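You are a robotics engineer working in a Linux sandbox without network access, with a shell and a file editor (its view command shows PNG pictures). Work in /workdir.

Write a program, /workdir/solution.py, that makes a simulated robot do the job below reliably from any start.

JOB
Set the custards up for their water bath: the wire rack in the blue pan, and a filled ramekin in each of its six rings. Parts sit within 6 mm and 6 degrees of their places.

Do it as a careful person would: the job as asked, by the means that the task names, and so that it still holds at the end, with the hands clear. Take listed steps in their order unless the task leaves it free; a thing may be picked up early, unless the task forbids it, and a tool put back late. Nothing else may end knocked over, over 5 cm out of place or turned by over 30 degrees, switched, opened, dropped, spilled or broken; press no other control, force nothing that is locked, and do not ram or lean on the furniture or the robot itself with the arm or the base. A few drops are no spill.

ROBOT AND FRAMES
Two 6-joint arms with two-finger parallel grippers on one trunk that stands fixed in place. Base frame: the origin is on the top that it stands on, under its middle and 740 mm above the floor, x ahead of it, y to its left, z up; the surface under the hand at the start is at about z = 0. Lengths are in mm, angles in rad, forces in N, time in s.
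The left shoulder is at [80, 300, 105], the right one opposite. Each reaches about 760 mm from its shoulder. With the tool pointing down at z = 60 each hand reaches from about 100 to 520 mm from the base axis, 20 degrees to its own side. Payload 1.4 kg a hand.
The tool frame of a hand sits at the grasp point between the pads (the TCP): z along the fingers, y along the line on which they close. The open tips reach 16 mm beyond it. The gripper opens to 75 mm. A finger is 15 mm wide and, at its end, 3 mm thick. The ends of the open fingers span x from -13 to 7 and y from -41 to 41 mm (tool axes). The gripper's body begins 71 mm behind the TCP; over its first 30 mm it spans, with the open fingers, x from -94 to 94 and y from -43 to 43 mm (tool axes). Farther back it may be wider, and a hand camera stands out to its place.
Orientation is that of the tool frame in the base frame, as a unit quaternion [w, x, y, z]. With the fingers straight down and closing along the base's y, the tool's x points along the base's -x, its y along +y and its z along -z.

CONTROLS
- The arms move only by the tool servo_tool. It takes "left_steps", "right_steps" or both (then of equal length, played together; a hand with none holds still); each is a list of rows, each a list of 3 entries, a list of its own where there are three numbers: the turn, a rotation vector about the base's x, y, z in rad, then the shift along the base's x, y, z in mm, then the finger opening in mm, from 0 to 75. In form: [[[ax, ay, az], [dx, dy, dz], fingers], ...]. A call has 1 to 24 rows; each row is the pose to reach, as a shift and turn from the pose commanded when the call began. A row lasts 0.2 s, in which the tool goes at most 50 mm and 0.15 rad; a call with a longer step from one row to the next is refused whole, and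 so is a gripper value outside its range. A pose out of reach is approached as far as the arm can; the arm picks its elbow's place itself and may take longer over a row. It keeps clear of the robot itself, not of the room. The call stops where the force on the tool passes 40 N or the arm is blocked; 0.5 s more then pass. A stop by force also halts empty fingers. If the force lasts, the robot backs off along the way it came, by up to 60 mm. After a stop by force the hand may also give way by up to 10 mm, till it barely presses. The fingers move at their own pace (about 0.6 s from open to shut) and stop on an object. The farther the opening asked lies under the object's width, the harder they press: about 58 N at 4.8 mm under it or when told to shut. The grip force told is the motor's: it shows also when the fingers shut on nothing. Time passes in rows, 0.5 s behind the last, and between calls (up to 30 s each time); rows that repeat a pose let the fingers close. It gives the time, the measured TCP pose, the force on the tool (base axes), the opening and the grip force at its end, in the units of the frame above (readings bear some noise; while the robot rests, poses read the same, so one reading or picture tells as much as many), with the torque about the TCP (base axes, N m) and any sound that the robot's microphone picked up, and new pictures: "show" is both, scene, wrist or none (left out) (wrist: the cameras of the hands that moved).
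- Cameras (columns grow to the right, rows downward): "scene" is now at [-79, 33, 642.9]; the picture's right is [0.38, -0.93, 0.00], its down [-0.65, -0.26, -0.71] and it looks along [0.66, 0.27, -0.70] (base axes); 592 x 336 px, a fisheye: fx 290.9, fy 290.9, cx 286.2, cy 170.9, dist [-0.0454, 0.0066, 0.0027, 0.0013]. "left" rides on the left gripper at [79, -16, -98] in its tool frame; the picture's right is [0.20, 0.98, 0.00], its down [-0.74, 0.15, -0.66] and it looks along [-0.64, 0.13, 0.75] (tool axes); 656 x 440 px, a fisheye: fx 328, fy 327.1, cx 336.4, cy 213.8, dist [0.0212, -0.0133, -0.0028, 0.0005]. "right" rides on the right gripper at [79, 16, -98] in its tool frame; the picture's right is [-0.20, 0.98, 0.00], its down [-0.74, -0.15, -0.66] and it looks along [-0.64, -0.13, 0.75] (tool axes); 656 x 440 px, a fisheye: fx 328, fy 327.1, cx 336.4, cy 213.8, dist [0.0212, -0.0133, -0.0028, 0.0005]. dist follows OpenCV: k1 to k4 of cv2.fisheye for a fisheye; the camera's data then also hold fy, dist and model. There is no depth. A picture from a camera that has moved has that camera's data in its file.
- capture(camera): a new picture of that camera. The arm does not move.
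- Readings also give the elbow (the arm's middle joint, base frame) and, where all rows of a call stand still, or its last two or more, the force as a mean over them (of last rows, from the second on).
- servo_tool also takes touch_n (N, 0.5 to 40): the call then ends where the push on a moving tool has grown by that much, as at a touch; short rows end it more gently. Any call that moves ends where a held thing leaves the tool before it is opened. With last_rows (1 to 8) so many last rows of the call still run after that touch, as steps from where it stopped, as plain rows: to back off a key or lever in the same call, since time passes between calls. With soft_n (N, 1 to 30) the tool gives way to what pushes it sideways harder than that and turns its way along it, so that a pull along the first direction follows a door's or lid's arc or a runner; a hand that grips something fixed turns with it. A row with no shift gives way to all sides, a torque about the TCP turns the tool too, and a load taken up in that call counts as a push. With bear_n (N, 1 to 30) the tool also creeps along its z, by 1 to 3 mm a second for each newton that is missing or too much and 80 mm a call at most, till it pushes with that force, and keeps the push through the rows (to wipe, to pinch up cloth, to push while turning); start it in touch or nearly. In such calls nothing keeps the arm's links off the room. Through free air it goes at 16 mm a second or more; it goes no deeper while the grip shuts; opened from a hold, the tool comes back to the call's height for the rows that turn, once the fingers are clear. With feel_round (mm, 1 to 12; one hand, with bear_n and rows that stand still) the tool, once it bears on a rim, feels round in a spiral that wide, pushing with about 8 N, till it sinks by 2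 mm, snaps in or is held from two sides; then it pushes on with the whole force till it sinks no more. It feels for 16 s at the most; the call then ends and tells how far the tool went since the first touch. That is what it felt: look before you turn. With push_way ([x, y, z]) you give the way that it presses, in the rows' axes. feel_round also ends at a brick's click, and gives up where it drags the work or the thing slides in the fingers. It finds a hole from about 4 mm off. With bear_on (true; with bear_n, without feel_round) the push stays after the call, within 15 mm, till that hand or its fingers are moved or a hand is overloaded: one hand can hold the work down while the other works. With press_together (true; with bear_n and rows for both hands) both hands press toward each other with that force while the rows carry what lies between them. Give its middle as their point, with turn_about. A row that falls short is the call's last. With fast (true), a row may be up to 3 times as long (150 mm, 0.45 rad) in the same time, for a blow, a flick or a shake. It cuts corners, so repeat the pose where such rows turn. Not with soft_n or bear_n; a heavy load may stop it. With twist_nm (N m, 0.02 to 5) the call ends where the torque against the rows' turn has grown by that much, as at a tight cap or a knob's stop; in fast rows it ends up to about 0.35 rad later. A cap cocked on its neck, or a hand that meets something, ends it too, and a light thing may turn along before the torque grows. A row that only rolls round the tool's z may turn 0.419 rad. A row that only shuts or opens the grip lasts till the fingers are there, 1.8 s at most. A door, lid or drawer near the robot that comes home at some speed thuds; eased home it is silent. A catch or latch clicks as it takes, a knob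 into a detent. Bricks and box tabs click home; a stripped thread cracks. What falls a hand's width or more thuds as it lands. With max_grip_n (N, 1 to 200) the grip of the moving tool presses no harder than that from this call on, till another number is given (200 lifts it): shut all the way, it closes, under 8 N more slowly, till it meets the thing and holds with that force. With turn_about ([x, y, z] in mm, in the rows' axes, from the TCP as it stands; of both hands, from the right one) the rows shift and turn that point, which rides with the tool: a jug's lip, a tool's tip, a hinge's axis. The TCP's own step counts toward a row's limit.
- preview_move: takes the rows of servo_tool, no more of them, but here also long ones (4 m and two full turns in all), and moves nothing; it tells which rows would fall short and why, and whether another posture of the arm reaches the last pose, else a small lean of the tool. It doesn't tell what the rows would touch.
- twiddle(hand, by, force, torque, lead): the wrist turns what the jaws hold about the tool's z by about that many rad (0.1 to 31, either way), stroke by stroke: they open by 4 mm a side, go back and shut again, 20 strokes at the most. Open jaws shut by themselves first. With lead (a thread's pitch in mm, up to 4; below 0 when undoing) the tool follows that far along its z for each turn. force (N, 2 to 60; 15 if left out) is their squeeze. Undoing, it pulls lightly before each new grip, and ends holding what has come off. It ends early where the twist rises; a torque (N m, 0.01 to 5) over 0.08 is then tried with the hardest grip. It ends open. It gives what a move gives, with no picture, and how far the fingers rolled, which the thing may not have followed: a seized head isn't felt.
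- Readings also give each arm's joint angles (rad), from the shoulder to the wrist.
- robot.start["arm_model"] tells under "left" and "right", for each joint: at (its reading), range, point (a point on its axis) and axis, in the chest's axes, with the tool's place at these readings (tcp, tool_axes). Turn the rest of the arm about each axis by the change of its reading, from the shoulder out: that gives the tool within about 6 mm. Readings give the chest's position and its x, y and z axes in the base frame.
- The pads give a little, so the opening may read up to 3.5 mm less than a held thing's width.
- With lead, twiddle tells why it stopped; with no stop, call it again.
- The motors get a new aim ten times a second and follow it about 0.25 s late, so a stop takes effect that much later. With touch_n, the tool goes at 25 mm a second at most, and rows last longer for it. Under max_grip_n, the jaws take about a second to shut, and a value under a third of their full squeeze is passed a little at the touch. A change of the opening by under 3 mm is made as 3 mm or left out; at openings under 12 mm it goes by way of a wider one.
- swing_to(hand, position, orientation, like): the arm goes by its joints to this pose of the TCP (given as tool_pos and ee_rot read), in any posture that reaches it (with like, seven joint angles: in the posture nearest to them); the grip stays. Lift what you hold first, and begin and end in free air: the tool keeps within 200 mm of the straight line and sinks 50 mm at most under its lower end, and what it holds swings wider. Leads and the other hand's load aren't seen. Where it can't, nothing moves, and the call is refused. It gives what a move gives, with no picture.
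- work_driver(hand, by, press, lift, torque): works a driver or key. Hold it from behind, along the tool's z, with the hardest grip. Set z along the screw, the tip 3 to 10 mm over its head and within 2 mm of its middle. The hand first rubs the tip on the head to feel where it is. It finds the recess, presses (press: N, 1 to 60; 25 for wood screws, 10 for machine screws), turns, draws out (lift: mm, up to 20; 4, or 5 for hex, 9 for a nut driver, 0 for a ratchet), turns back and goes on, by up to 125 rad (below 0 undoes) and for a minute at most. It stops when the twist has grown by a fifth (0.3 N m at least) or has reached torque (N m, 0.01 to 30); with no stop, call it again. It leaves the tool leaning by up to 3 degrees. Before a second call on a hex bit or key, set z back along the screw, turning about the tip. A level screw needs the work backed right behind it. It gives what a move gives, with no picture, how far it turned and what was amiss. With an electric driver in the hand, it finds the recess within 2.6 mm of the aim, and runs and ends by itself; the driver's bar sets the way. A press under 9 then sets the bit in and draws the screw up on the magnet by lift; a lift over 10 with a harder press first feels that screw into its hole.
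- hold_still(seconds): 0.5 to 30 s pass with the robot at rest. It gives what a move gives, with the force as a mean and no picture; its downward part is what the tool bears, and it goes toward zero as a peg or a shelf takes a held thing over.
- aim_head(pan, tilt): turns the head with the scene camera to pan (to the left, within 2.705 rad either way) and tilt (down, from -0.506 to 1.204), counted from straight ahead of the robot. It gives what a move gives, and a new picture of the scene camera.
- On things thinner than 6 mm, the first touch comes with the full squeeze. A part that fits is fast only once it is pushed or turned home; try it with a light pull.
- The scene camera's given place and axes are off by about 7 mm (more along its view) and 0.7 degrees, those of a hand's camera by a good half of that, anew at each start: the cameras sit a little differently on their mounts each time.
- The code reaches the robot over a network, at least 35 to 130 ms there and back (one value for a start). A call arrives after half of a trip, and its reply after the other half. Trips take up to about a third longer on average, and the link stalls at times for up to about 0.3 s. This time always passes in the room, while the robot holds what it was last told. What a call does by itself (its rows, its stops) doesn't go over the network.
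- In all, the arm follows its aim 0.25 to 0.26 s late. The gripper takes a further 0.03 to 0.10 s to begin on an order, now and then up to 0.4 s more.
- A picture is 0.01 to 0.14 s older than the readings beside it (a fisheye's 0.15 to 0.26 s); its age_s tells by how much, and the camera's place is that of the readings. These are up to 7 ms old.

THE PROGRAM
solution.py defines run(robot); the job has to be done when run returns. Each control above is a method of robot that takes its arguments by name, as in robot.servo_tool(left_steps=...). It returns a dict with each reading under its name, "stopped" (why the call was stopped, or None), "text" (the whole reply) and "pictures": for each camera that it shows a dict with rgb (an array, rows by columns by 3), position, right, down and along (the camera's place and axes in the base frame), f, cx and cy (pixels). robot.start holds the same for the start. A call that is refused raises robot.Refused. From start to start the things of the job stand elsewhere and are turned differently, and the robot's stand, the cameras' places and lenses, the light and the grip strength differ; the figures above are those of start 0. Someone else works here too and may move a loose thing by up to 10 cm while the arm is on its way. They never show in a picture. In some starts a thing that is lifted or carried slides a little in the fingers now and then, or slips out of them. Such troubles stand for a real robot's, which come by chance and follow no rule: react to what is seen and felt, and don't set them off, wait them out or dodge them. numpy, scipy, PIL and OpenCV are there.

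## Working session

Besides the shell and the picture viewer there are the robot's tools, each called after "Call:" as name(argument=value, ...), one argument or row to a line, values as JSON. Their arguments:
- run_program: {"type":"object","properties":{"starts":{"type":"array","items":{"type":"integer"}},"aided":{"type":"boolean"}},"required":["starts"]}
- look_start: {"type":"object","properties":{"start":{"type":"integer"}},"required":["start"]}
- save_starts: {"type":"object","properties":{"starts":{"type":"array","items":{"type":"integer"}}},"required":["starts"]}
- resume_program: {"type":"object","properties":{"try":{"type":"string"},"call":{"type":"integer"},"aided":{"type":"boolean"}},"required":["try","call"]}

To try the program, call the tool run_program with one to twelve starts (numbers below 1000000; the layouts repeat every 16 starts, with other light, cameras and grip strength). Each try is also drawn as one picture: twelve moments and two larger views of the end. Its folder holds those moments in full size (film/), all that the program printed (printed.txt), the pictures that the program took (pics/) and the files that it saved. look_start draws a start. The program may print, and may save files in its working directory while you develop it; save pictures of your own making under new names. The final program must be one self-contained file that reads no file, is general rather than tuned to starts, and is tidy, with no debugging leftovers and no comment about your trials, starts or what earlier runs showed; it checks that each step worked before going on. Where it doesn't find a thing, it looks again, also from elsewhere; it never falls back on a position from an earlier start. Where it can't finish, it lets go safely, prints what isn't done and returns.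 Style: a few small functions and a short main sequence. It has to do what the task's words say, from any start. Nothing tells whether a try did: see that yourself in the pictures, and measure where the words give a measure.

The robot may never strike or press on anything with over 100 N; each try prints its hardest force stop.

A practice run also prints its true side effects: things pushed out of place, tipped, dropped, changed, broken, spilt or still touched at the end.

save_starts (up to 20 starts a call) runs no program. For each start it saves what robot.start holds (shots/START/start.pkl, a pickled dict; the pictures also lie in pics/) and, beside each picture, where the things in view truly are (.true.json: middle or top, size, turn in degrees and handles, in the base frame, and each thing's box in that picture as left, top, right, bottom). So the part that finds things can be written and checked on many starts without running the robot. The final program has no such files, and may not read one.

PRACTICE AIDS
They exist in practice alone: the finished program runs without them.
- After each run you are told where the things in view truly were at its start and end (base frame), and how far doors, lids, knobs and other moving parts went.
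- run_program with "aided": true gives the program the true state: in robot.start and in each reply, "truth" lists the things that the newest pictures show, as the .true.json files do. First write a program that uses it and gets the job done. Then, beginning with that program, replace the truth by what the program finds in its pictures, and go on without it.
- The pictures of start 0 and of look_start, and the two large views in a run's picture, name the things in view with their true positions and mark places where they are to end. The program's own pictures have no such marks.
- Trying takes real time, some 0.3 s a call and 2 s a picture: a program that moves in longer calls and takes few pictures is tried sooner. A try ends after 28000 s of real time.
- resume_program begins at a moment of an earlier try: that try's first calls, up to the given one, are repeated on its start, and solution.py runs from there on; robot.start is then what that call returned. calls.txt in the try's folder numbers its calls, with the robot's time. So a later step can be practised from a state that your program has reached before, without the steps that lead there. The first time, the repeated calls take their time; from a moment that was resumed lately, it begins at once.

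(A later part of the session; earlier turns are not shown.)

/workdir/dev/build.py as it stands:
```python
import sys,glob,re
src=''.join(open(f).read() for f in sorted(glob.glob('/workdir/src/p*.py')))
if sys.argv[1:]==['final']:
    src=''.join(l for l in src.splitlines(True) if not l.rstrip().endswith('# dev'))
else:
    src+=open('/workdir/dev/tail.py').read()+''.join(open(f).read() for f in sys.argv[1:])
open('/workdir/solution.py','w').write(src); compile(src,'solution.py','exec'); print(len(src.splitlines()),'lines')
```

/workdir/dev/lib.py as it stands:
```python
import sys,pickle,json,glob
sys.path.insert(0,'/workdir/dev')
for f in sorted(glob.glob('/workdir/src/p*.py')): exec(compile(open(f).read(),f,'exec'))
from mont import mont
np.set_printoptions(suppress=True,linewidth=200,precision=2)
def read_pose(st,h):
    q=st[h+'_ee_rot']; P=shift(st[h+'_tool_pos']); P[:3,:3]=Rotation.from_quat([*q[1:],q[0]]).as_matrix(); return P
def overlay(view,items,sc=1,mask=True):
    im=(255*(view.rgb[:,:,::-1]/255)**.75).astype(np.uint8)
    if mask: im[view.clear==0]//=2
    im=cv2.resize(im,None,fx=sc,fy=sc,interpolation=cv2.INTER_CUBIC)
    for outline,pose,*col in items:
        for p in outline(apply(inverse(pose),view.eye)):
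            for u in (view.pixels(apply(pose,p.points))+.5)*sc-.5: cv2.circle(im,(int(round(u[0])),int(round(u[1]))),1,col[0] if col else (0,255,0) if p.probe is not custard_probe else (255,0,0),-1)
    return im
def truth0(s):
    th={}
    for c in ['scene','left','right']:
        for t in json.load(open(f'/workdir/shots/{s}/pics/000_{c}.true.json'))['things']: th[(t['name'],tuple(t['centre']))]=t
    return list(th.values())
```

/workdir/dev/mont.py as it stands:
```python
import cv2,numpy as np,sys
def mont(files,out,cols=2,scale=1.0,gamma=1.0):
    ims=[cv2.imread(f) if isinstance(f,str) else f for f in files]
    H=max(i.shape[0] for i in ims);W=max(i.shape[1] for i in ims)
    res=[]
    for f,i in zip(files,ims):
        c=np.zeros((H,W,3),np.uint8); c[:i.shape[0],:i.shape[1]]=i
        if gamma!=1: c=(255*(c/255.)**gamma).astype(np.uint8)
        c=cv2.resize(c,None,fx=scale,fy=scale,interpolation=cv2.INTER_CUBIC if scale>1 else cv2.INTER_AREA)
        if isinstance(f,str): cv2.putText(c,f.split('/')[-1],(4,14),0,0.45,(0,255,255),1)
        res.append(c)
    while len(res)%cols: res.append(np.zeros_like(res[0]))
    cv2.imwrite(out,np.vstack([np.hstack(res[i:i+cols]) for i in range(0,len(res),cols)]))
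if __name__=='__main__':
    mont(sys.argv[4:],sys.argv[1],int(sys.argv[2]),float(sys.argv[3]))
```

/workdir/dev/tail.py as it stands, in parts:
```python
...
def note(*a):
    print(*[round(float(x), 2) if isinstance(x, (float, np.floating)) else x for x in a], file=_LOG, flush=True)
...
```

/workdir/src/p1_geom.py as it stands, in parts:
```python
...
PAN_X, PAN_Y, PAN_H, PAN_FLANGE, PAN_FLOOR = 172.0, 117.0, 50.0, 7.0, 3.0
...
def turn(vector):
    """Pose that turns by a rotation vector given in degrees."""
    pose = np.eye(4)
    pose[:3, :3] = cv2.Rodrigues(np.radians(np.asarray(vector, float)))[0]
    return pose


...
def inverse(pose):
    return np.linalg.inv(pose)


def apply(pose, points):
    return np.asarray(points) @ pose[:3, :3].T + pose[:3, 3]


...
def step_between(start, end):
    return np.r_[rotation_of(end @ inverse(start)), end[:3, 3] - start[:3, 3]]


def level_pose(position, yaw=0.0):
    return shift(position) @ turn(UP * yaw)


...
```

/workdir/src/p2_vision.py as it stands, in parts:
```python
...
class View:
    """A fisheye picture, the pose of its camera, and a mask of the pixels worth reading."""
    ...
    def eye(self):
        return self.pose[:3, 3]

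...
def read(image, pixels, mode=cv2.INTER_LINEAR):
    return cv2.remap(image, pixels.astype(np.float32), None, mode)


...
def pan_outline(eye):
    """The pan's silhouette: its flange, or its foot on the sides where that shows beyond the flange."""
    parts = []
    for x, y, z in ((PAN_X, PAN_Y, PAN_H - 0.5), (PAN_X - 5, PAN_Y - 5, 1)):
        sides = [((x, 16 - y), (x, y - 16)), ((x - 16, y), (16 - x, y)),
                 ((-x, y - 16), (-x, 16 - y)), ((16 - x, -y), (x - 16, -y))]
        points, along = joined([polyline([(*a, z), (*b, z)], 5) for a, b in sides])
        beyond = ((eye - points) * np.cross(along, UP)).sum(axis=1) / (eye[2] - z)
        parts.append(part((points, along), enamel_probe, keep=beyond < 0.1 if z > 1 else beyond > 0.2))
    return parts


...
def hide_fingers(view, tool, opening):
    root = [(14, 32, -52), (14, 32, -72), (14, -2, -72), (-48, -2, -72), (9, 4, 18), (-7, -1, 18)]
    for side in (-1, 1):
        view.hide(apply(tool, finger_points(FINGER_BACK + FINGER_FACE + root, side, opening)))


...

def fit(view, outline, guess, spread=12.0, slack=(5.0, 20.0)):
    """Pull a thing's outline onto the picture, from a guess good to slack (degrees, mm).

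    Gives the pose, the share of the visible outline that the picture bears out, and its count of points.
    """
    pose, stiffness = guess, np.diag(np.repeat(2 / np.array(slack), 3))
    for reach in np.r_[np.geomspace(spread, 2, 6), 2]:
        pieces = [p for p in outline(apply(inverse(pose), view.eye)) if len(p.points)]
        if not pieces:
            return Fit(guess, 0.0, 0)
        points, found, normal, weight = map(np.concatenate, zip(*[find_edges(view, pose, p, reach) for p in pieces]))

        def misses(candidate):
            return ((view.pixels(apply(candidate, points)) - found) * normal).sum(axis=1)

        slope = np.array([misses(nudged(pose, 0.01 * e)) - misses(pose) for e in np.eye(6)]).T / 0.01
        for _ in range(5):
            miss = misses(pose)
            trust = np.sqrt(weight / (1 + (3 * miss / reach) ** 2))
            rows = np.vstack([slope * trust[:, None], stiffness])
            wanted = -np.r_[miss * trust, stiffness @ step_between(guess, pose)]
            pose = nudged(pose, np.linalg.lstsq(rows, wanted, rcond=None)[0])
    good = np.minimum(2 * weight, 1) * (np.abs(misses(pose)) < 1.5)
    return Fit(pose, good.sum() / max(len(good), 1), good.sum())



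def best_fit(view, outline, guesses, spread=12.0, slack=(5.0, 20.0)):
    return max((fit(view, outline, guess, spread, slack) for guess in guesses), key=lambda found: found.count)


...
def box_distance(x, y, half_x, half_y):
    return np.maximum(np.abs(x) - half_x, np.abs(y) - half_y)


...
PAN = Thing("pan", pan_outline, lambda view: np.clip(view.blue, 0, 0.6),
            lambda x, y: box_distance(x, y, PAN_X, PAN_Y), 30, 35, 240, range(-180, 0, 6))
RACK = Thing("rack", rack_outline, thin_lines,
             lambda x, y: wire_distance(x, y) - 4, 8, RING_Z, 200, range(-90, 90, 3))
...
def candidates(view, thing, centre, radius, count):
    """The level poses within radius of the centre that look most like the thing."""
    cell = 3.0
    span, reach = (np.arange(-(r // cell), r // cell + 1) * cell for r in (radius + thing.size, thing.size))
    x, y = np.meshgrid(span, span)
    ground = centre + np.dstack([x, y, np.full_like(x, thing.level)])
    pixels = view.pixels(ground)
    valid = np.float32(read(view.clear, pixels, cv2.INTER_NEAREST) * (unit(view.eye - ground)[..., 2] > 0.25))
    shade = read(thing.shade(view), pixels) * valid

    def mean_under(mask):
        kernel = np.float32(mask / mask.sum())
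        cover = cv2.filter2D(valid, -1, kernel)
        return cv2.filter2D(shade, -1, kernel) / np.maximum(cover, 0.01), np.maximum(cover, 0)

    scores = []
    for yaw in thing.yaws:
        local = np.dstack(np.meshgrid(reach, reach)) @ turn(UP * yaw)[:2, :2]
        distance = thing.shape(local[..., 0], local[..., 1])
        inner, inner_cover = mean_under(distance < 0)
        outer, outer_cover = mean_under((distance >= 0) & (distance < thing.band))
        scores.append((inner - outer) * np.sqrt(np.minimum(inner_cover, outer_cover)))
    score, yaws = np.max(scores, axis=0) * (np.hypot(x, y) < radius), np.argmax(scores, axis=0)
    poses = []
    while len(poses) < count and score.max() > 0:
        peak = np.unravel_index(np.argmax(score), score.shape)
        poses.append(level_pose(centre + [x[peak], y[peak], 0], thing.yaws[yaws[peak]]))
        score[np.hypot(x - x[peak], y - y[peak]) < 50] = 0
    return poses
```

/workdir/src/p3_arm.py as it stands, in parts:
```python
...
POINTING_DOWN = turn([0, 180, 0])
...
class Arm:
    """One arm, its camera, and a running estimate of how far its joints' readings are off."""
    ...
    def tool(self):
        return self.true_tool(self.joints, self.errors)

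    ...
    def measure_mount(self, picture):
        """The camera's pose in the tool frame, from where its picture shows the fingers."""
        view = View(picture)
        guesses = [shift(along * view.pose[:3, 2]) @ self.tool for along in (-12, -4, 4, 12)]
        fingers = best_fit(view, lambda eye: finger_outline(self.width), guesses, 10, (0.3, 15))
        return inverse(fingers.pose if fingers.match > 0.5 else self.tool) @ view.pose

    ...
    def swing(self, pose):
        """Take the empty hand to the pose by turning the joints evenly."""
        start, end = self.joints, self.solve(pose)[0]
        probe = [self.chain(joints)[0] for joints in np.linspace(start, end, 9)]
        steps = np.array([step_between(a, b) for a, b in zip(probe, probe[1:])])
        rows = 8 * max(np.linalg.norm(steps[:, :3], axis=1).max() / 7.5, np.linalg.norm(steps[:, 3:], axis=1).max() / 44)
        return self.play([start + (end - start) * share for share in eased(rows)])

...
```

```bash
cd /workdir; python3 - <<'E'
p='/workdir/src/p2_vision.py'; s=open(p).read()
a=s.index('    score, yaws = np.max'); 
s=s[:a]+'''    score, yaws, poses = np.array(scores) * (np.hypot(x, y) < radius), np.array(thing.yaws), []
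    while len(poses) < count and score.max() > 0:
        k, i, j = np.unravel_index(np.argmax(score), score.shape)
        poses.append(level_pose(centre + [x[i, j], y[i, j], 0], yaws[k]))
        score[np.abs(yaws - yaws[k]) < 15] *= np.hypot(x - x[i, j], y - y[i, j]) > 45
    return poses
'''
s=s.replace('''def fit(view, outline, guess, spread=12.0, slack=(5.0, 20.0)):
    """Pull a thing's outline onto the picture, from a guess good to slack (degrees, mm).
''','''def fit(view, outline, guess, slack, spread=12.0):
    """Pull an outline onto the picture from a guess that is good to slack (tilt, turn, place, height).
''').replace("np.diag(np.repeat(2 / np.array(slack), 3))","np.diag(np.repeat(2 / np.array(slack), [2, 1, 2, 1]))")
s=s.replace('''def best_fit(view, outline, guesses, spread=12.0, slack=(5.0, 20.0)):
    return max((fit(view, outline, guess, spread, slack) for guess in guesses), key=lambda found: found.count)''','''def best_fit(view, outline, guesses, slack, spread=12.0):
    fits = [fit(view, outline, guess, slack, spread) for guess in guesses]
    return max(fits, key=lambda found: found.count * found.match)''')
s=s.replace("lambda x, y: box_distance(x, y, PAN_X, PAN_Y), 30, 35, 240, range(-180, 0, 6))","lambda x, y: np.abs(box_distance(x, y, PAN_X, PAN_Y) + 15) - 15, 25, 45, 235, range(-180, 0, 6))")
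open(p,'w').write(s)
p='/workdir/src/p3_arm.py'; s=open(p).read()
s=s.replace("guesses, 10, (0.3, 15))","guesses, (0.3, 0.3, 15, 15), 10)")
open(p,'w').write(s)
E
cat > dev/t13.py <<'E'
exec(open('/workdir/dev/lib.py').read())
import time
P=[]
for s in range(16): P.append((s,pickle.load(open(f'shots/{s}/start.pkl','rb'))['pictures']['scene']))
for s in (2,3,5,9,13,14):
    L=pickle.load(open(f'runs/005_start{s}/log.pkl','rb')); P.append((s,[r['pictures']['scene'] for tag,c,r,st in L if c=='scene'][-1]))
for s,p in P:
    T=truth0(s); v=View(p)
    pan=[t for t in T if 'pan' in t['name']][0]; g=level_pose([*pan['centre'][:2],0],pan['yaw'])
    c=candidates(v,PAN,np.array([350.,150,0]),400,5); f=best_fit(v,pan_outline,c,(.3,5,20,1),6)
    print(s,'pan',step_between(g,c[0])[2:5],step_between(g,f.pose),round(f.match,2),int(f.count))
OBS=pickle.load(open('dev/obs.pkl','rb'))
for s,(obs,m) in OBS.items():
    for tag,c,st,t,f,vp,pic in obs:
        if tag=='ram' or c!='left': continue
        th=PAN if tag=='pan' else RACK
        v=View(pic,vp); hide_fingers(v,read_pose(st,c),75); g=level_pose([*t['centre'][:2],0],t['yaw']); t0=time.time()
        C=candidates(v,th,g[:3,3]+[20,-20,0],150,5)
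        F=[fit(v,th.outline,q,(5,5,20,10),16) for q in C]; k=int(np.argmax([f.count*f.match for f in F]))
        print(s,tag,k,step_between(g,C[0])[2:5],step_between(g,F[k].pose),[f'{f.match:.2f}/{f.count:.0f}' for f in F],round(time.time()-t0,1))
E
OMP_NUM_THREADS=1 python3 dev/t13.py
```

```text
0 pan [1. 6. 0.] [-0.01  0.08  0.51  3.3  -3.25 -0.25] 0.95 192
1 pan [-1. 19.  1.] [-0.08  0.16 -0.31 14.35 -1.68 -0.65] 0.98 197
2 pan [  4.   8. -12.] [ -0.18   0.16  -0.32  12.01 -12.47  -0.73] 0.96 193
3 pan [-1. -5.  2.] [-0.07  0.22  0.15  4.06  8.12 -0.72] 0.8 160
4 pan [ 0. -9.  7.] [-0.07  0.15 -0.79  3.09  8.76 -0.55] 0.79 158
5 pan [ -1.  -8. -11.] [-0.12  0.1   0.43  3.08 -4.27 -0.45] 0.78 157
6 pan [-6. -2.  4.] [-0.21  0.08  0.29  4.48 -3.07 -0.58] 0.95 191
7 pan [-3.  0.  7.] [-0.11  0.11 -0.09  4.11  8.14 -0.73] 0.95 192
8 pan [-1.  5. 10.] [ 0.1   0.07 -0.15 14.57  7.12 -0.08] 0.93 187
9 pan [ 2. -6. -7.] [-0.17  0.09  0.55 -1.24 -8.98 -0.62] 0.98 198
10 pan [ -1. -17. -10.] [ -0.01   0.11   0.87  -7.37 -16.27  -0.26] 0.67 108
11 pan [ -2. -12.   8.] [-0.07  0.25 -0.54 -0.65 12.79 -0.87] 0.8 162
12 pan [-6.  3. -2.] [ 0.06  0.16 -0.3   8.97 -3.94 -0.33] 0.95 192
13 pan [ 0.  3. 13.] [ 0.01  0.17  0.12 -3.94  6.21 -0.45] 0.95 191
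14 pan [ -1. -11.   3.] [ 0.01  0.21  0.64 -5.   10.64 -0.64] 0.79 159
15 pan [ 2.  3. -8.] [  0.02   0.23   0.1    5.   -14.3   -0.48] 0.95 153
2 pan [ -2.   2. -15.] [ -0.12   0.15  -0.27  10.55 -16.07  -0.72] 0.97 196
3 pan [-1. -5. -1.] [-0.15  0.24  0.15  6.22 -2.37 -0.92] 1.0 201
5 pan [ -1. -17. -14.] [-0.07  0.17  0.81 -1.79 -4.36 -0.49] 0.7 142
9 pan [ 2. -3. -4.] [-0.12  0.06  0.57 -0.84 -8.48 -0.54] 0.93 188
13 pan [ 0.  6. 16.] [-0.07  0.09  1.5   0.55  8.2  -0.22] 0.75 151
14 pan [-1. -8.  6.] [-0.09  0.19  1.09 -2.45  7.33 -0.8 ] 0.86 174
0 pan 0 [-5.  8. 16.] [ 1.6  -0.6  -1.43  4.54 10.44  0.48] ['0.99/106', '0.82/70', '0.82/70', '0.76/59', '0.75/59'] 0.8
0 pan 0 [-5.  2.  4.] [ 2.06 -0.17 -2.1  -0.76  2.31  0.41] ['1.00/134', '0.55/61', '0.56/61', '0.74/95', '0.61/62'] 0.8
0 pan 0 [-5.  5. 10.] [ 0.67  1.46 -3.25  6.1   6.86 -0.91] ['0.88/104', '0.57/57', '0.57/56', '0.68/65', '0.68/65'] 0.8
0 pan 4 [-5.  2. 13.] [ 2.62  0.16 -2.12  0.47  7.91 -0.87] ['1.00/109', '1.00/109', '0.72/69', '0.47/62', '1.00/110'] 0.7
0 pan 0 [ 1.  2. 22.] [ 3.06 -0.89 -0.87  5.58 -6.95  3.67] ['0.97/95', '0.84/80', '0.61/55', '0.54/70', '0.47/55'] 0.8
0 pan 0 [-5.  2. 16.] [ 2.33  0.49 -0.79  1.03 10.82 -2.07] ['1.00/114', '0.83/73', '0.81/73', '0.72/60', '0.73/60'] 0.8
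0 rack 0 [ -3. -10.  13.] [ 2.33  1.73 -1.18 -8.59  9.64  1.59] ['0.88/328', '0.63/192', '0.62/129', '0.65/156', '0.50/233'] 1.5
0 rack 0 [-3. -7. 13.] [ 2.41  1.72 -1.58 -7.4   9.77  3.01] ['0.90/213', '0.51/168', '0.53/196', '0.34/133', '0.37/85'] 1.5
0 rack 0 [ -3. -10.   7.] [ 2.74  1.64 -1.45 -7.74  7.21 -0.43] ['0.92/396', '0.62/170', '0.67/202', '0.59/216', '0.48/207'] 1.6
0 rack 0 [-3. -7.  4.] [ 2.35  1.83 -2.   -7.55  3.37 -0.73] ['0.93/381', '0.58/187', '0.64/164', '0.39/175', '0.57/247'] 1.6
0 rack 0 [-6. -7.  7.] [ 2.1   2.1  -2.45 -6.14  4.67  2.02] ['0.92/338', '0.80/205', '0.52/246', '0.47/161', '0.48/196'] 1.6
0 rack 0 [ -3. -10.   4.] [ 1.7   2.04 -2.32 -9.35  3.16 -0.12] ['0.86/387', '0.72/235', '0.39/174', '0.42/178', '0.49/227'] 1.6
0 rack 0 [-3. -4.  4.] [ 2.63  1.71 -1.43 -4.21  4.17  2.03] ['0.87/389', '0.48/245', '0.55/244', '0.57/189', '0.28/76'] 1.6
2 pan 0 [-2.  2. -2.] [ 0.01  0.37 -1.43 17.61  0.32 -9.46] ['0.98/150', '0.43/50', '0.52/55', '0.57/93', '1.00/95'] 0.7
2 pan 0 [-2.  5.  1.] [-0.13 -0.31 -1.32  0.68  2.33 -0.78] ['1.00/127', '0.56/55', '0.45/49', '0.76/89', '0.59/65'] 0.8
2 pan 0 [-2.  8. -5.] [ 1.15 -0.86 -0.62  3.62 -5.01 -0.29] ['1.00/99', '0.91/79', '0.61/47', '0.66/70', '0.60/73'] 0.8
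2 pan 3 [-2. -1. -2.] [ 1.83 -0.77 -0.91  4.88  3.4   3.9 ] ['0.90/85', '0.81/70', '0.81/70', '1.00/92', '0.49/63'] 0.8
2 pan 0 [-2.  8.  4.] [ 3.18  1.55  2.39 10.37 -6.06 -4.42] ['0.86/76', '1.00/50', '0.43/35', '0.87/59', '0.74/50'] 0.7
2 pan 0 [-2.  8. -2.] [ 0.71  2.15 -0.44 16.76 -2.56 -5.3 ] ['0.87/86', '0.42/38', '0.48/45', '0.45/41', '0.70/72'] 0.7
2 rack 0 [ 0. -1.  7.] [ 1.66  0.11 -0.62 -0.98  5.32  0.87] ['0.87/387', '0.56/175', '0.48/177', '0.48/222', '0.47/203'] 1.5
2 rack 0 [ 0. -1.  7.] [ 1.26 -0.03 -0.86 -2.41  5.83  0.45] ['0.93/339', '0.83/212', '0.46/194', '0.48/187', '0.56/250'] 1.5
2 rack 0 [-3. -1.  7.] [ 1.33 -0.6  -0.82 -0.9   5.94  1.03] ['0.91/279', '0.48/209', '0.45/204', '0.72/134', '0.48/209'] 1.5
2 rack 0 [-3. -1.  7.] [ 1.26 -0.23 -0.9  -1.83  5.11  0.65] ['0.92/271', '0.74/152', '0.45/179', '0.44/177', '0.51/212'] 1.6
2 rack 0 [-3. -1.  7.] [ 1.3  -0.48 -0.8  -1.26  5.45  0.6 ] ['0.93/290', '0.47/209', '0.46/207', '0.47/209', '0.74/144'] 1.6
2 pan 0 [-2.  5. -2.] [ 0.11  3.02 -1.16  8.49  1.98 -3.32] ['0.94/141', '0.43/44', '0.74/75', '0.52/51', '0.49/48'] 0.7
3 pan 2 [ -1.   5. -14.] [ -3.31  -6.43  -5.62  -2.87 -14.46   5.82] ['1.00/94', '0.44/54', '1.00/98', '0.48/58', '0.48/58'] 0.7
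3 pan 1 [-1. 17. -8.] [-5.14 -2.91 -7.68  1.24 -4.87  2.94] ['0.78/76', '0.77/95', '0.43/46', '0.44/48', '0.42/46'] 0.7
3 pan 2 [ -7.  11. -23.] [-1.37 -5.1  -0.48  9.44 -3.82  0.69] ['1.00/96', '0.99/85', '1.00/97', '1.00/86', '0.98/95'] 0.7
3 pan 0 [-7.  5. -8.] [ 1.59 -3.64 -1.54  8.58 -8.36  1.82] ['1.00/94', '0.84/76', '0.55/48', '1.00/94', '0.50/65'] 0.7
3 pan 0 [ -1.  11. -11.] [  2.66   1.37   0.41  15.6  -15.21  -5.81] ['0.80/73', '0.46/37', '0.44/37', '0.63/48', '0.44/60'] 0.7
3 pan 0 [-7. 23. -5.] [-0.59 -4.07 -2.03  8.66 -3.69  0.45] ['1.00/90', '1.00/89', '0.57/54', '1.00/90', '0.35/37'] 0.7
3 rack 0 [-2.  5. 16.] [ 3.33 -2.73 -1.9   3.88 17.42  3.81] ['0.92/405', '0.48/223', '0.35/67', '0.57/207', '0.30/56'] 1.6
3 rack 1 [  -2. -109.   13.] [ 3.18 -2.14 -2.23 -0.59 17.48  2.59] ['0.85/225', '0.97/359', '0.41/160', '0.37/163', '0.46/189'] 1.6
3 rack 2 [  -2. -106.   16.] [ 3.72 -2.94 -1.97  0.5  19.86  3.95] ['0.81/161', '0.40/115', '0.96/300', '0.42/122', '0.41/64'] 1.6
3 rack 2 [  -5. -109.   16.] [ 3.79 -2.66 -2.19 -1.32 16.07  4.23] ['0.83/162', '0.48/120', '0.96/277', '0.42/75', '0.50/133'] 1.6
3 rack 3 [  -2. -106.   13.] [ 3.74 -2.67 -2.19  1.44 19.02  4.29] ['0.80/162', '0.41/120', '0.31/52', '0.98/311', '0.42/124'] 1.5
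3 pan 0 [-1. 14.  1.] [ 0.01 -3.83 -1.87  5.46 -4.17 -3.55] ['0.99/169', '0.58/67', '0.56/75', '0.34/38', '0.52/60'] 0.8
5 pan 0 [ 5.  5. -5.] [-1.96  2.03  1.88 14.89 -3.   -2.43] ['0.94/143', '0.61/76', '0.99/96', '0.40/46', '0.59/64'] 0.7
5 pan 0 [-1.  5. -5.] [-1.31  3.35  2.28 18.27 -0.11 -4.66] ['0.87/83', '0.79/82', '0.42/45', '0.72/68', '0.69/77'] 0.7
5 pan 0 [  5.   2. -14.] [-0.66 -0.47  2.49  0.2  -5.76  0.75] ['1.00/97', '0.81/69', '0.80/69', '0.69/71', '0.80/69'] 0.8
5 pan 0 [-1.  2. -8.] [-0.5  -1.    2.21  3.13 -1.62  1.64] ['0.99/95', '0.79/71', '0.71/60', '0.56/52', '0.80/71'] 0.8
5 pan 0 [  5.  -4. -17.] [  0.94   1.4    5.69   8.18 -14.24  -6.29] ['0.88/81', '0.69/51', '0.47/38', '0.73/59', '0.89/64'] 0.7
5 pan 4 [-1.  8. -2.] [-3.13  0.96 -0.78 22.68 -1.13 -1.07] ['0.59/70', '0.39/37', '0.54/50', '0.69/69', '0.79/80'] 0.7
5 rack 0 [ 2.  5. 10.] [ 1.07 -1.57  2.79  4.01  8.61  3.65] ['0.90/409', '0.56/204', '0.51/246', '0.45/211', '0.57/202'] 1.4
5 rack 1 [   2. -106.    4.] [ 1.2  -1.5   2.59  2.6  10.09  3.2 ] ['0.84/214', '0.93/336', '0.40/156', '0.31/133', '0.45/184'] 1.5
5 rack 1 [   2. -103.    1.] [ 0.61 -1.9   2.37  3.92  7.22  3.64] ['0.76/154', '0.93/285', '0.41/121', '0.40/120', '0.55/248'] 1.6
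5 rack 1 [   2. -103.    1.] [ 0.45 -1.71  2.15  2.74  6.41  3.81] ['0.76/157', '0.93/270', '0.49/129', '0.45/119', '0.50/210'] 1.6
5 rack 1 [   2. -103.    1.] [ 0.53 -1.85  2.12  4.51  6.14  3.81] ['0.76/155', '0.95/292', '0.43/127', '0.41/123', '0.55/246'] 1.5
5 pan 0 [-1.  8. -2.] [-0.58  2.5   2.23 18.72  0.71 -1.85] ['0.93/133', '0.48/74', '0.82/120', '0.73/106', '0.65/70'] 0.8
9 pan 1 [  2.  17. -20.] [ -0.89  -1.46   4.39  16.6  -17.06  11.63] ['0.93/88', '0.76/117', '0.40/49', '0.62/85', '0.55/58'] 0.8
9 pan 0 [  2.  17. -14.] [ -2.69  -5.29   1.3   10.25 -10.51   4.87] ['1.00/160', '0.76/79', '0.55/56', '0.55/68', '0.43/64'] 0.8
9 pan 0 [ 2. 17.  4.] [ -1.81  -5.44   1.26  12.51 -12.48   4.27] ['1.00/101', '0.90/83', '1.00/101', '0.90/83', '0.85/85'] 0.7
9 pan 3 [ 2. 11. 64.] [ -0.82  -5.57   1.4   12.65 -12.74   3.94] ['0.89/84', '0.70/63', '1.00/96', '1.00/99', '0.77/68'] 0.7
9 pan 0 [  8.  17. -29.] [  1.6   -3.91   7.18  18.24 -35.1   -5.56] ['0.81/80', '0.66/56', '0.44/38', '0.52/46', '0.59/50'] 0.7
9 pan 0 [ 2. 17.  4.] [-1.51 -5.87  1.15 12.68 -1.23 10.89] ['1.00/91', '0.40/39', '0.44/70', '0.44/48', '0.57/57'] 0.7
9 rack 0 [ 3.  8. 25.] [ 2.41 -5.78  0.81 10.76 22.77  9.92] ['0.89/393', '0.44/205', '0.52/249', '0.50/214', '0.31/61'] 1.5
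9 rack 1 [   0. -100.   25.] [ 2.99 -5.61  0.38  9.02 25.23  8.97] ['0.83/225', '0.89/327', '0.24/109', '0.39/157', '0.32/148'] 1.5
9 rack 1 [   0. -100.   25.] [ 2.8  -6.2   0.52  9.85 24.22  7.81] ['0.79/181', '0.89/293', '0.42/134', '0.39/128', '0.42/78'] 1.6
9 rack 3 [   0. -106.   19.] [ 2.89 -5.65  0.26  3.24 19.94  6.92] ['0.80/165', '0.49/130', '0.48/128', '0.90/266', '0.30/106'] 1.7
9 rack 1 [   0. -100.   25.] [ 2.81 -5.72  0.35  9.18 24.1   7.77] ['0.81/184', '0.90/306', '0.42/132', '0.46/81', '0.41/76'] 1.6
9 pan 4 [ -4.  20. -11.] [-1.51 -5.45  1.34 14.76 -2.85 10.31] ['0.76/112', '0.46/55', '0.32/39', '0.53/71', '1.00/87'] 0.7
13 pan 0 [ -6. -16.  13.] [-1.62  6.   -6.17 -5.78  6.26 -3.15] ['0.84/120', '0.56/61', '0.55/61', '0.51/53', '0.69/78'] 0.7
13 pan 0 [ -6. -13.  16.] [  0.51   2.49  -3.18 -11.97   9.83   1.88] ['0.95/117', '0.56/57', '0.58/57', '0.63/59', '0.61/60'] 0.7
13 pan 1 [ 0. -7. 19.] [ 2.31  2.89 -0.85 -3.44  8.55 -1.5 ] ['0.99/97', '1.00/98', '0.73/63', '0.57/68', '0.74/76'] 0.7
13 pan 0 [ -6. -10.  22.] [ 2.92  3.1  -0.96 -5.79  6.24 -2.26] ['1.00/93', '0.73/65', '1.00/93', '1.00/93', '0.48/64'] 0.7
13 pan 0 [ 0. -1. 16.] [ 2.29  2.19 -0.63 -1.25 15.45  0.35] ['0.95/76', '0.71/48', '0.34/25', '0.70/47', '0.45/35'] 0.7
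13 pan 1 [  0. -40.  13.] [  1.41   3.52  -0.85 -10.93   5.87  -5.69] ['0.99/95', '1.00/96', '0.58/50', '0.56/49', '0.66/62'] 0.7
13 rack 0 [ -4. -10. -14.] [ -0.72   4.11  -1.16  -9.72 -11.05  -5.55] ['0.91/408', '0.52/186', '0.53/253', '0.46/217', '0.60/185'] 1.5
13 rack 1 [  -1. -118.   -2.] [ -0.49   4.39  -1.27 -11.27  -8.64  -4.18] ['0.82/194', '0.90/310', '0.43/145', '0.35/138', '0.56/244'] 1.5
13 rack 1 [  -4. -121.    1.] [-0.49  4.01 -1.14 -8.85 -8.49 -3.87] ['0.73/126', '0.89/283', '0.42/97', '0.59/263', '0.49/215'] 1.6
13 rack 3 [  -1. -112.   -2.] [-0.46  4.18 -0.97 -4.61 -7.57 -3.94] ['0.82/167', '0.55/148', '0.46/137', '0.94/298', '0.32/80'] 1.6
13 rack 2 [  -4. -118.    1.] [-0.44  4.17 -1.16 -8.07 -9.11 -3.86] ['0.76/142', '0.45/113', '0.92/296', '0.57/257', '0.47/208'] 1.6
13 pan 0 [ -6. -25.   7.] [  1.03   3.59  -1.65 -14.85   5.22  -4.6 ] ['1.00/98', '0.58/54', '0.48/47', '1.00/98', '0.56/54'] 0.7
14 pan 0 [-1.  8. -5.] [-3.16  1.93 -1.8  11.22 -4.57 -1.19] ['0.76/118', '0.56/85', '0.52/84', '0.61/91', '0.66/102'] 0.8
14 pan 0 [ 5.  8. -2.] [-1.14 -0.83  1.07  0.02 -2.19  1.07] ['1.00/128', '0.60/59', '1.00/128', '0.42/47', '0.69/74'] 0.7
14 pan 4 [ -1.   5. -20.] [-0.32 -1.15  1.76  3.21 -7.58  0.8 ] ['1.00/100', '0.89/80', '0.89/80', '0.69/71', '1.00/101'] 0.7
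14 pan 0 [ -1.   5. -14.] [-1.09 -1.68  2.19  4.16  2.55  2.41] ['1.00/97', '0.70/62', '0.90/82', '1.00/96', '0.97/95'] 0.7
14 pan 0 [  5.   5. -11.] [  1.8    1.35   4.53   7.48 -12.74  -5.34] ['0.86/80', '0.70/55', '0.46/37', '0.42/59', '0.25/31'] 0.8
14 pan 0 [-1. 11. -2.] [-0.94  0.93  1.43 17.12 -3.65 -2.25] ['0.89/105', '0.42/39', '0.51/53', '0.52/52', '0.48/48'] 0.7
14 rack 0 [1. 5. 7.] [ 0.71 -1.29  1.61  3.54  6.98  1.57] ['0.90/423', '0.57/191', '0.49/223', '0.55/200', '0.45/215'] 1.5
14 rack 0 [ 1.  5. 10.] [ 0.87 -1.5   1.35  1.95  9.14  1.5 ] ['0.95/347', '0.87/229', '0.47/196', '0.46/194', '0.40/162'] 1.5
14 rack 0 [1. 5. 7.] [ 0.75 -1.95  1.24  2.94  7.64  1.68] ['0.94/299', '0.80/165', '0.58/274', '0.46/220', '0.45/215'] 1.5
14 rack 1 [   1. -106.   -2.] [ 0.69 -1.79  1.4   1.03  7.22  1.62] ['0.80/164', '0.97/287', '0.44/120', '0.47/134', '0.48/200'] 1.5
14 rack 0 [1. 5. 7.] [ 0.71 -1.91  1.2   3.17  7.59  1.62] ['0.95/306', '0.76/160', '0.56/264', '0.46/218', '0.46/219'] 1.5
14 pan 0 [-1.  8. -8.] [-1.36  2.41  1.12 14.36  0.19 -1.82] ['0.94/141', '0.42/66', '0.58/94', '0.73/69', '0.68/104'] 0.7
```

```bash
cd /workdir; cat > dev/t14.py <<'E'
exec(open('/workdir/dev/lib.py').read())
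OBS=pickle.load(open('dev/obs.pkl','rb')); ims=[]
for s,k in((2,0),(2,-1),(14,0),(5,-1)):
    tag,c,st,t,f,vp,pic=[o for o in OBS[s][0] if o[0]=='pan'][k]
    v=View(pic,vp); hide_fingers(v,read_pose(st,c),75); g=level_pose([*t['centre'][:2],0],t['yaw'])
    f=fit(v,lambda e:pan_outline(e)[:1],g,(1,5,20,3),16); print(step_between(g,f.pose),f.match,apply(inverse(f.pose),v.eye))
    ims.append(overlay(v,[(pan_outline,f.pose)],mask=False))
mont(ims,'pics/a.png',2,1)
E
OMP_NUM_THREADS=1 python3 dev/t14.py
```

```text
[ 0.12 -0.58 -1.14  7.63 -3.96 -3.7 ] 0.9247312 [   8.87 -165.84  261.25]
[ 0.6   0.97  0.46  2.53  3.1  -0.75] 0.8913044 [ -53.91 -151.28  255.07]
[ 0.15  0.45  2.96 12.73 -7.5  -4.52] 0.8736842 [  -7.19 -181.18  263.65]
[ 0.15  0.62  3.6  10.59  2.06  1.44] 0.8604651 [ -58.03 -176.07  254.77]
```

View /workdir/pics/a.png

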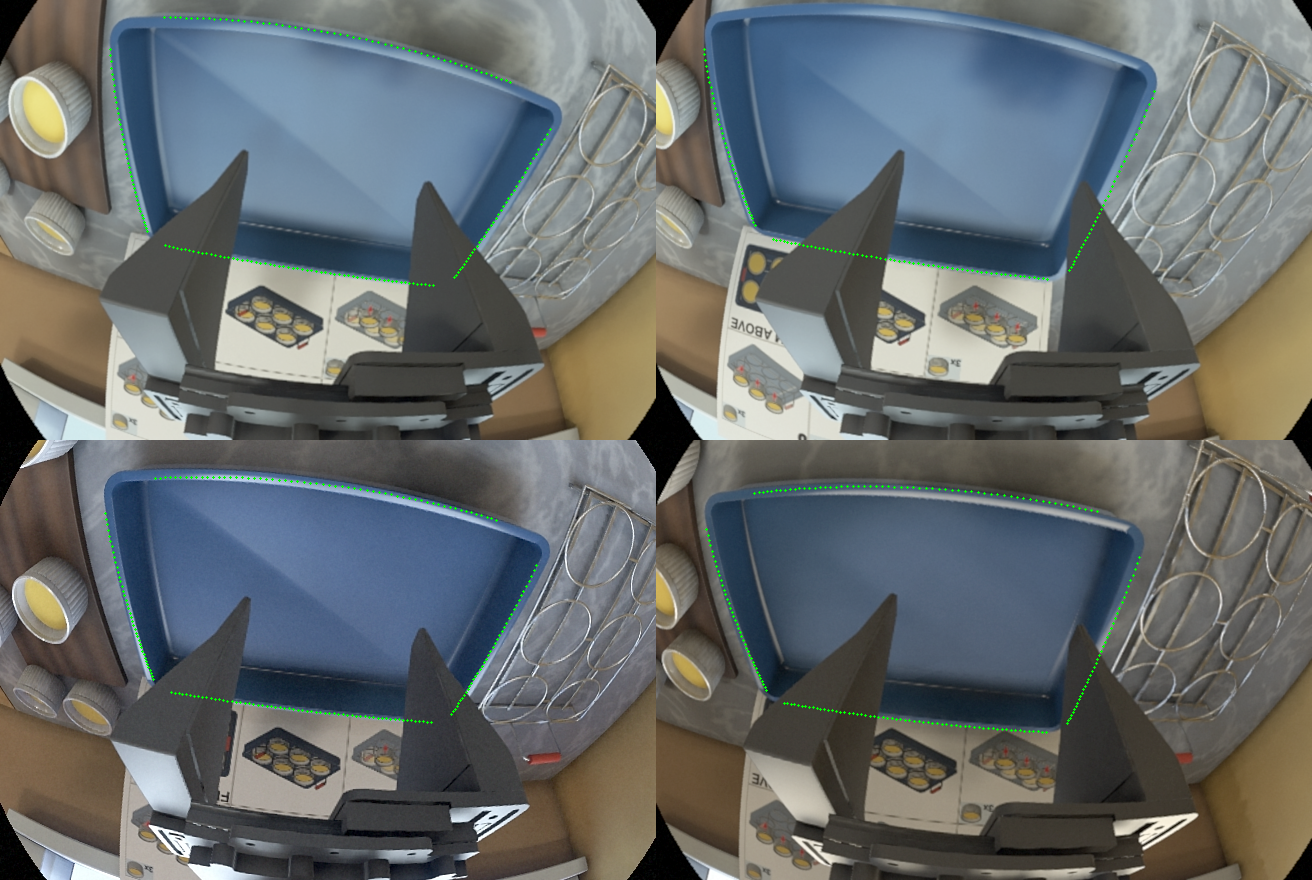

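```bash
cd /workdir; sed -i 's/keep=beyond < 0.1 if z > 1 else beyond > 0.2/keep=beyond < 0.35 if z > 1 else beyond > 0.5/' src/p2_vision.py
cat > dev/e3.py <<'E'

def hand(pos,yaw,lean): return level_pose(pos,yaw)@turn([0,-lean,0])@POINTING_DOWN
def run(robot):
    L=Arm(robot,'left'); L.swing(hand([380,220,140],-15,18)); p0=L.tool[:3,3].copy(); cmd=np.zeros(3)
    def go(d,n=1,hold=0,**kw):
        nonlocal cmd
        d=np.array(d,float); cmd=cmd+d
        L.reading=robot.servo_tool(left_steps=[[[0,0,0],(d*(i+1)/n).tolist(),75] for i in range(n)]+[[[0,0,0],d.tolist(),75]]*hold,**kw)
        p=np.array(L.reading['left_tool_pos'])-p0
        note('d',d,'n',n,hold,'cmd',cmd,'pos',p,'err',p-cmd,'F',L.reading['left_contact_force'],L.reading['stopped'] or '')
    go([0,0,-30],3,1); go([0,0,0]); go([0,0,0],4); go([0,0,-5]); go([0,0,0]);
    for k in range(4): go([0,0,-3])
    for k in range(6): go([0,0,2])
    for k in range(6): go([0,0,-2])
    go([0,0,30],3,1); go([0,0,0]); go([0,0,-30],8,1); go([0,0,0]); go([0,0,-5],3,1); go([0,0,-5],3,1);go([0,0,-5],3,1)
    for a in (0,1):
        for sg in (1,-1):
            for k in range(4): go(np.eye(3)[a]*2*sg)
    go([0,0,40],4)
    for t in (1,2,4): go([0,0,-30],6,touch_n=t); go([0,0,30],3)
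E
python3 dev/build.py dev/e3.py
```

```text
584 lines
```

Call:
run_program(
  starts=[0],
  aided=true,
)

```text
start 0: the program ran to its end; ended at 51 s after 52 calls; force stops 0; side effects: none; picture: runs/008_start0/film.png
truly, at the start (base frame, mm): enamel pan middle [395.0, 216.0, 25.0], turned -91.0 degrees; wire rack middle [358.0, 568.0, 47.0], turned -3.0 degrees; filled ramekin middle [194.0, -211.0, 31.0], turned -54.0 degrees; filled ramekin middle [355.0, -171.0, 34.0], turned -76.0 degrees; filled ramekin middle [472.0, -189.0, 34.0], turned -53.0 degrees; filled ramekin middle [174.0, 28.0, 24.0], turned -96.0 degrees; filled ramekin middle [373.0, -53.0, 34.0], turned -7.0 degrees; filled ramekin middle [491.0, -72.0, 34.0], turned 16.0 degrees; ramekin board middle [364.0, -112.0, 5.0], turned -99.0 degrees; bath leaflet middle [623.0, 230.0, 133.0], turned -90.0 degrees
truly, at the end (base frame, mm): enamel pan middle [395.0, 216.0, 25.0], turned -91.0 degrees; wire rack middle [358.0, 568.0, 47.0], turned -3.0 degrees; filled ramekin middle [194.0, -211.0, 31.0], turned -54.0 degrees; filled ramekin middle [355.0, -171.0, 34.0], turned -76.0 degrees; filled ramekin middle [472.0, -189.0, 34.0], turned -53.0 degrees; filled ramekin middle [174.0, 28.0, 24.0], turned -96.0 degrees; filled ramekin middle [373.0, -53.0, 34.0], turned -7.0 degrees; filled ramekin middle [491.0, -72.0, 34.0], turned 16.0 degrees; ramekin board middle [364.0, -112.0, 5.0], turned -99.0 degrees; bath leaflet middle [623.0, 230.0, 133.0], turned -90.0 degrees
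```

```bash
cd /workdir; cut -c1-170 runs/008_start0/log.txt | sed 's/cmd.*err/err/'
```

```text
    l t 2.1 n 7 at [380.3 222.  138.9] miss [-0.1  0.3  0.5  0.3  2.  -1.1] F [1.0, 0.8, -0.4] w 75.0 0.1   
d [  0.   0. -30.] n 3 1 err [ 0.3 -2.2  2.4] F [1.7, 0.5, 2.1] 
d [0. 0. 0.] n 1 0 err [ 0.3 -2.2  2.3] F [1.4, -0.6, 0.8] 
d [0. 0. 0.] n 4 0 err [ 0.2 -2.2  2.3] F [1.5, 0.2, 0.3] 
d [ 0.  0. -5.] n 1 0 err [-0.  -1.7  1.9] F [0.6, -0.7, 2.0] 
d [0. 0. 0.] n 1 0 err [-0.  -1.6  1.8] F [1.7, -0.3, 0.7] 
d [ 0.  0. -3.] n 1 0 err [-0.2 -1.4  2.5] F [0.9, -0.9, 0.2] 
d [ 0.  0. -3.] n 1 0 err [-0.7 -1.8  2.3] F [1.5, -0.5, 1.0] 
d [ 0.  0. -3.] n 1 0 err [-0.4 -2.1  2.3] F [1.7, -0.8, 1.7] 
d [ 0.  0. -3.] n 1 0 err [-0.3 -2.1  3.8] F [0.8, -0.1, 0.0] 
d [0. 0. 2.] n 1 0 err [-0.3 -1.6  1.9] F [-1.0, -0.1, -0.9] 
d [0. 0. 2.] n 1 0 err [-0.7 -2.1  0.6] F [-1.3, 1.5, 1.6] 
d [0. 0. 2.] n 1 0 err [-0.9 -1.2 -0. ] F [-2.6, 0.3, -2.3] 
d [0. 0. 2.] n 1 0 err [ 0.3 -1.7 -0. ] F [-2.8, 0.6, -1.3] 
d [0. 0. 2.] n 1 0 err [ 0.3 -2.4  0.2] F [-5.3, 3.6, -3.4] 
d [0. 0. 2.] n 1 0 err [ 0.3 -2.1  0.2] F [-1.7, 0.9, -1.1] 
d [ 0.  0. -2.] n 1 0 err [ 0.6 -1.9  2.1] F [0.4, -0.7, 0.4] 
d [ 0.  0. -2.] n 1 0 err [ 0.5 -1.8  2.6] F [1.8, -0.2, 0.7] 
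d [ 0.  0. -2.] n 1 0 err [ 0.5 -2.3  2.8] F [1.3, 0.1, 1.1] 
d [ 0.  0. -2.] n 1 0 err [ 0.6 -1.5  2.8] F [4.3, -0.7, 1.8] 
d [ 0.  0. -2.] n 1 0 err [ 0.3 -2.3  3.1] F [0.9, -0.2, 2.7] 
d [ 0.  0. -2.] n 1 0 err [ 0.2 -1.8  3.2] F [1.0, 0.2, -0.3] 
d [ 0.  0. 30.] n 3 1 err [ 0.6 -1.7 -1.6] F [2.0, -0.9, 1.0] 
d [0. 0. 0.] n 1 0 err [ 0.6 -2.  -1.6] F [-0.4, -0.3, -0.7] 
d [  0.   0. -30.] n 8 1 err [-0.5 -1.9  2.5] F [0.9, 0.6, 1.5] 
d [0. 0. 0.] n 1 0 err [-0.5 -1.9  2.5] F [0.3, -0.1, 0.8] 
d [ 0.  0. -5.] n 3 1 err [-0.  -1.2  3.9] F [-0.3, -0.4, 1.9] 
d [ 0.  0. -5.] n 3 1 err [-0.2 -1.4  3.3] F [-0.2, 0.1, 1.9] 
d [ 0.  0. -5.] n 3 1 err [-0.  -1.9  3.5] F [0.4, -0.5, 1.8] 
d [2. 0. 0.] n 1 0 err [-1.5 -0.8  1.3] F [-1.0, -0.7, -0.7] 
d [2. 0. 0.] n 1 0 err [-2.7 -1.4  1.2] F [-2.9, 1.2, -0.9] 
d [2. 0. 0.] n 1 0 err [-2.2 -1.7  0.8] F [-1.7, 0.3, -0.4] 
d [2. 0. 0.] n 1 0 err [-2.2 -1.4  0.7] F [-1.7, -0.3, -1.1] 
d [-2. -0. -0.] n 1 0 err [-0.3 -1.6  0.8] F [0.7, -0.9, 0.1] 
d [-2. -0. -0.] n 1 0 err [-0.6 -2.5 -0.5] F [-1.9, 1.3, -1.5] 
d [-2. -0. -0.] n 1 0 err [ 0.8 -1.7 -0.1] F [2.9, -0.1, 0.5] 
d [-2. -0. -0.] n 1 0 err [ 0.5 -1.8  0.3] F [1.9, 1.4, -2.9] 
d [0. 2. 0.] n 1 0 err [ 0.8 -2.3  0.5] F [1.7, -1.1, -0.1] 
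d [0. 2. 0.] n 1 0 err [ 0.5 -2.   1.3] F [3.9, -2.3, 1.2] 
d [0. 2. 0.] n 1 0 err [ 0.5 -2.2  0.9] F [1.0, -1.8, 3.3] 
d [0. 2. 0.] n 1 0 err [ 0.7 -2.1  0.6] F [1.9, -0.9, 0.5] 
d [-0. -2. -0.] n 1 0 err [ 0.5 -1.1  0.3] F [0.5, -0.3, 1.5] 
d [-0. -2. -0.] n 1 0 err [ 0.4 -0.   0.6] F [1.0, 0.3, -0.8] 
d [-0. -2. -0.] n 1 0 err [-0.1 -0.3  0.6] F [-0.7, 0.6, -0.7] 
d [-0. -2. -0.] n 1 0 err [-0.7 -0.5  0.4] F [-0.8, 0.8, -0.8] 
d [ 0.  0. 40.] n 4 0 err [-0.8 -1.  -1.9] F [-0.9, 1.8, -3.4] 
d [  0.   0. -30.] n 6 0 err [ 0.2 -0.6 27.3] F [-5.3, 1.0, -2.9] stopped in row 2 (left hand): the force on the tool changed
d [ 0.  0. 30.] n 3 0 err [-0.7 -2.3 25.2] F [-5.0, 2.6, -5.4] 
d [  0.   0. -30.] n 6 0 err [-0.4 -1.8 55.4] F [-1.4, 0.7, -1.1] stopped in row 1 (left hand): the force on the tool changed by
d [ 0.  0. 30.] n 3 0 err [-0.2 -0.3 55.2] F [-3.9, 0.0, -4.1] 
d [  0.   0. -30.] n 6 0 err [-0.4 -1.7 84.6] F [-3.3, 0.9, -1.4] stopped in row 2 (left hand): the force on the tool changed by
d [ 0.  0. 30.] n 3 0 err [ 1.2 -0.8 84.9] F [-6.5, 1.8, -5.3] 
```

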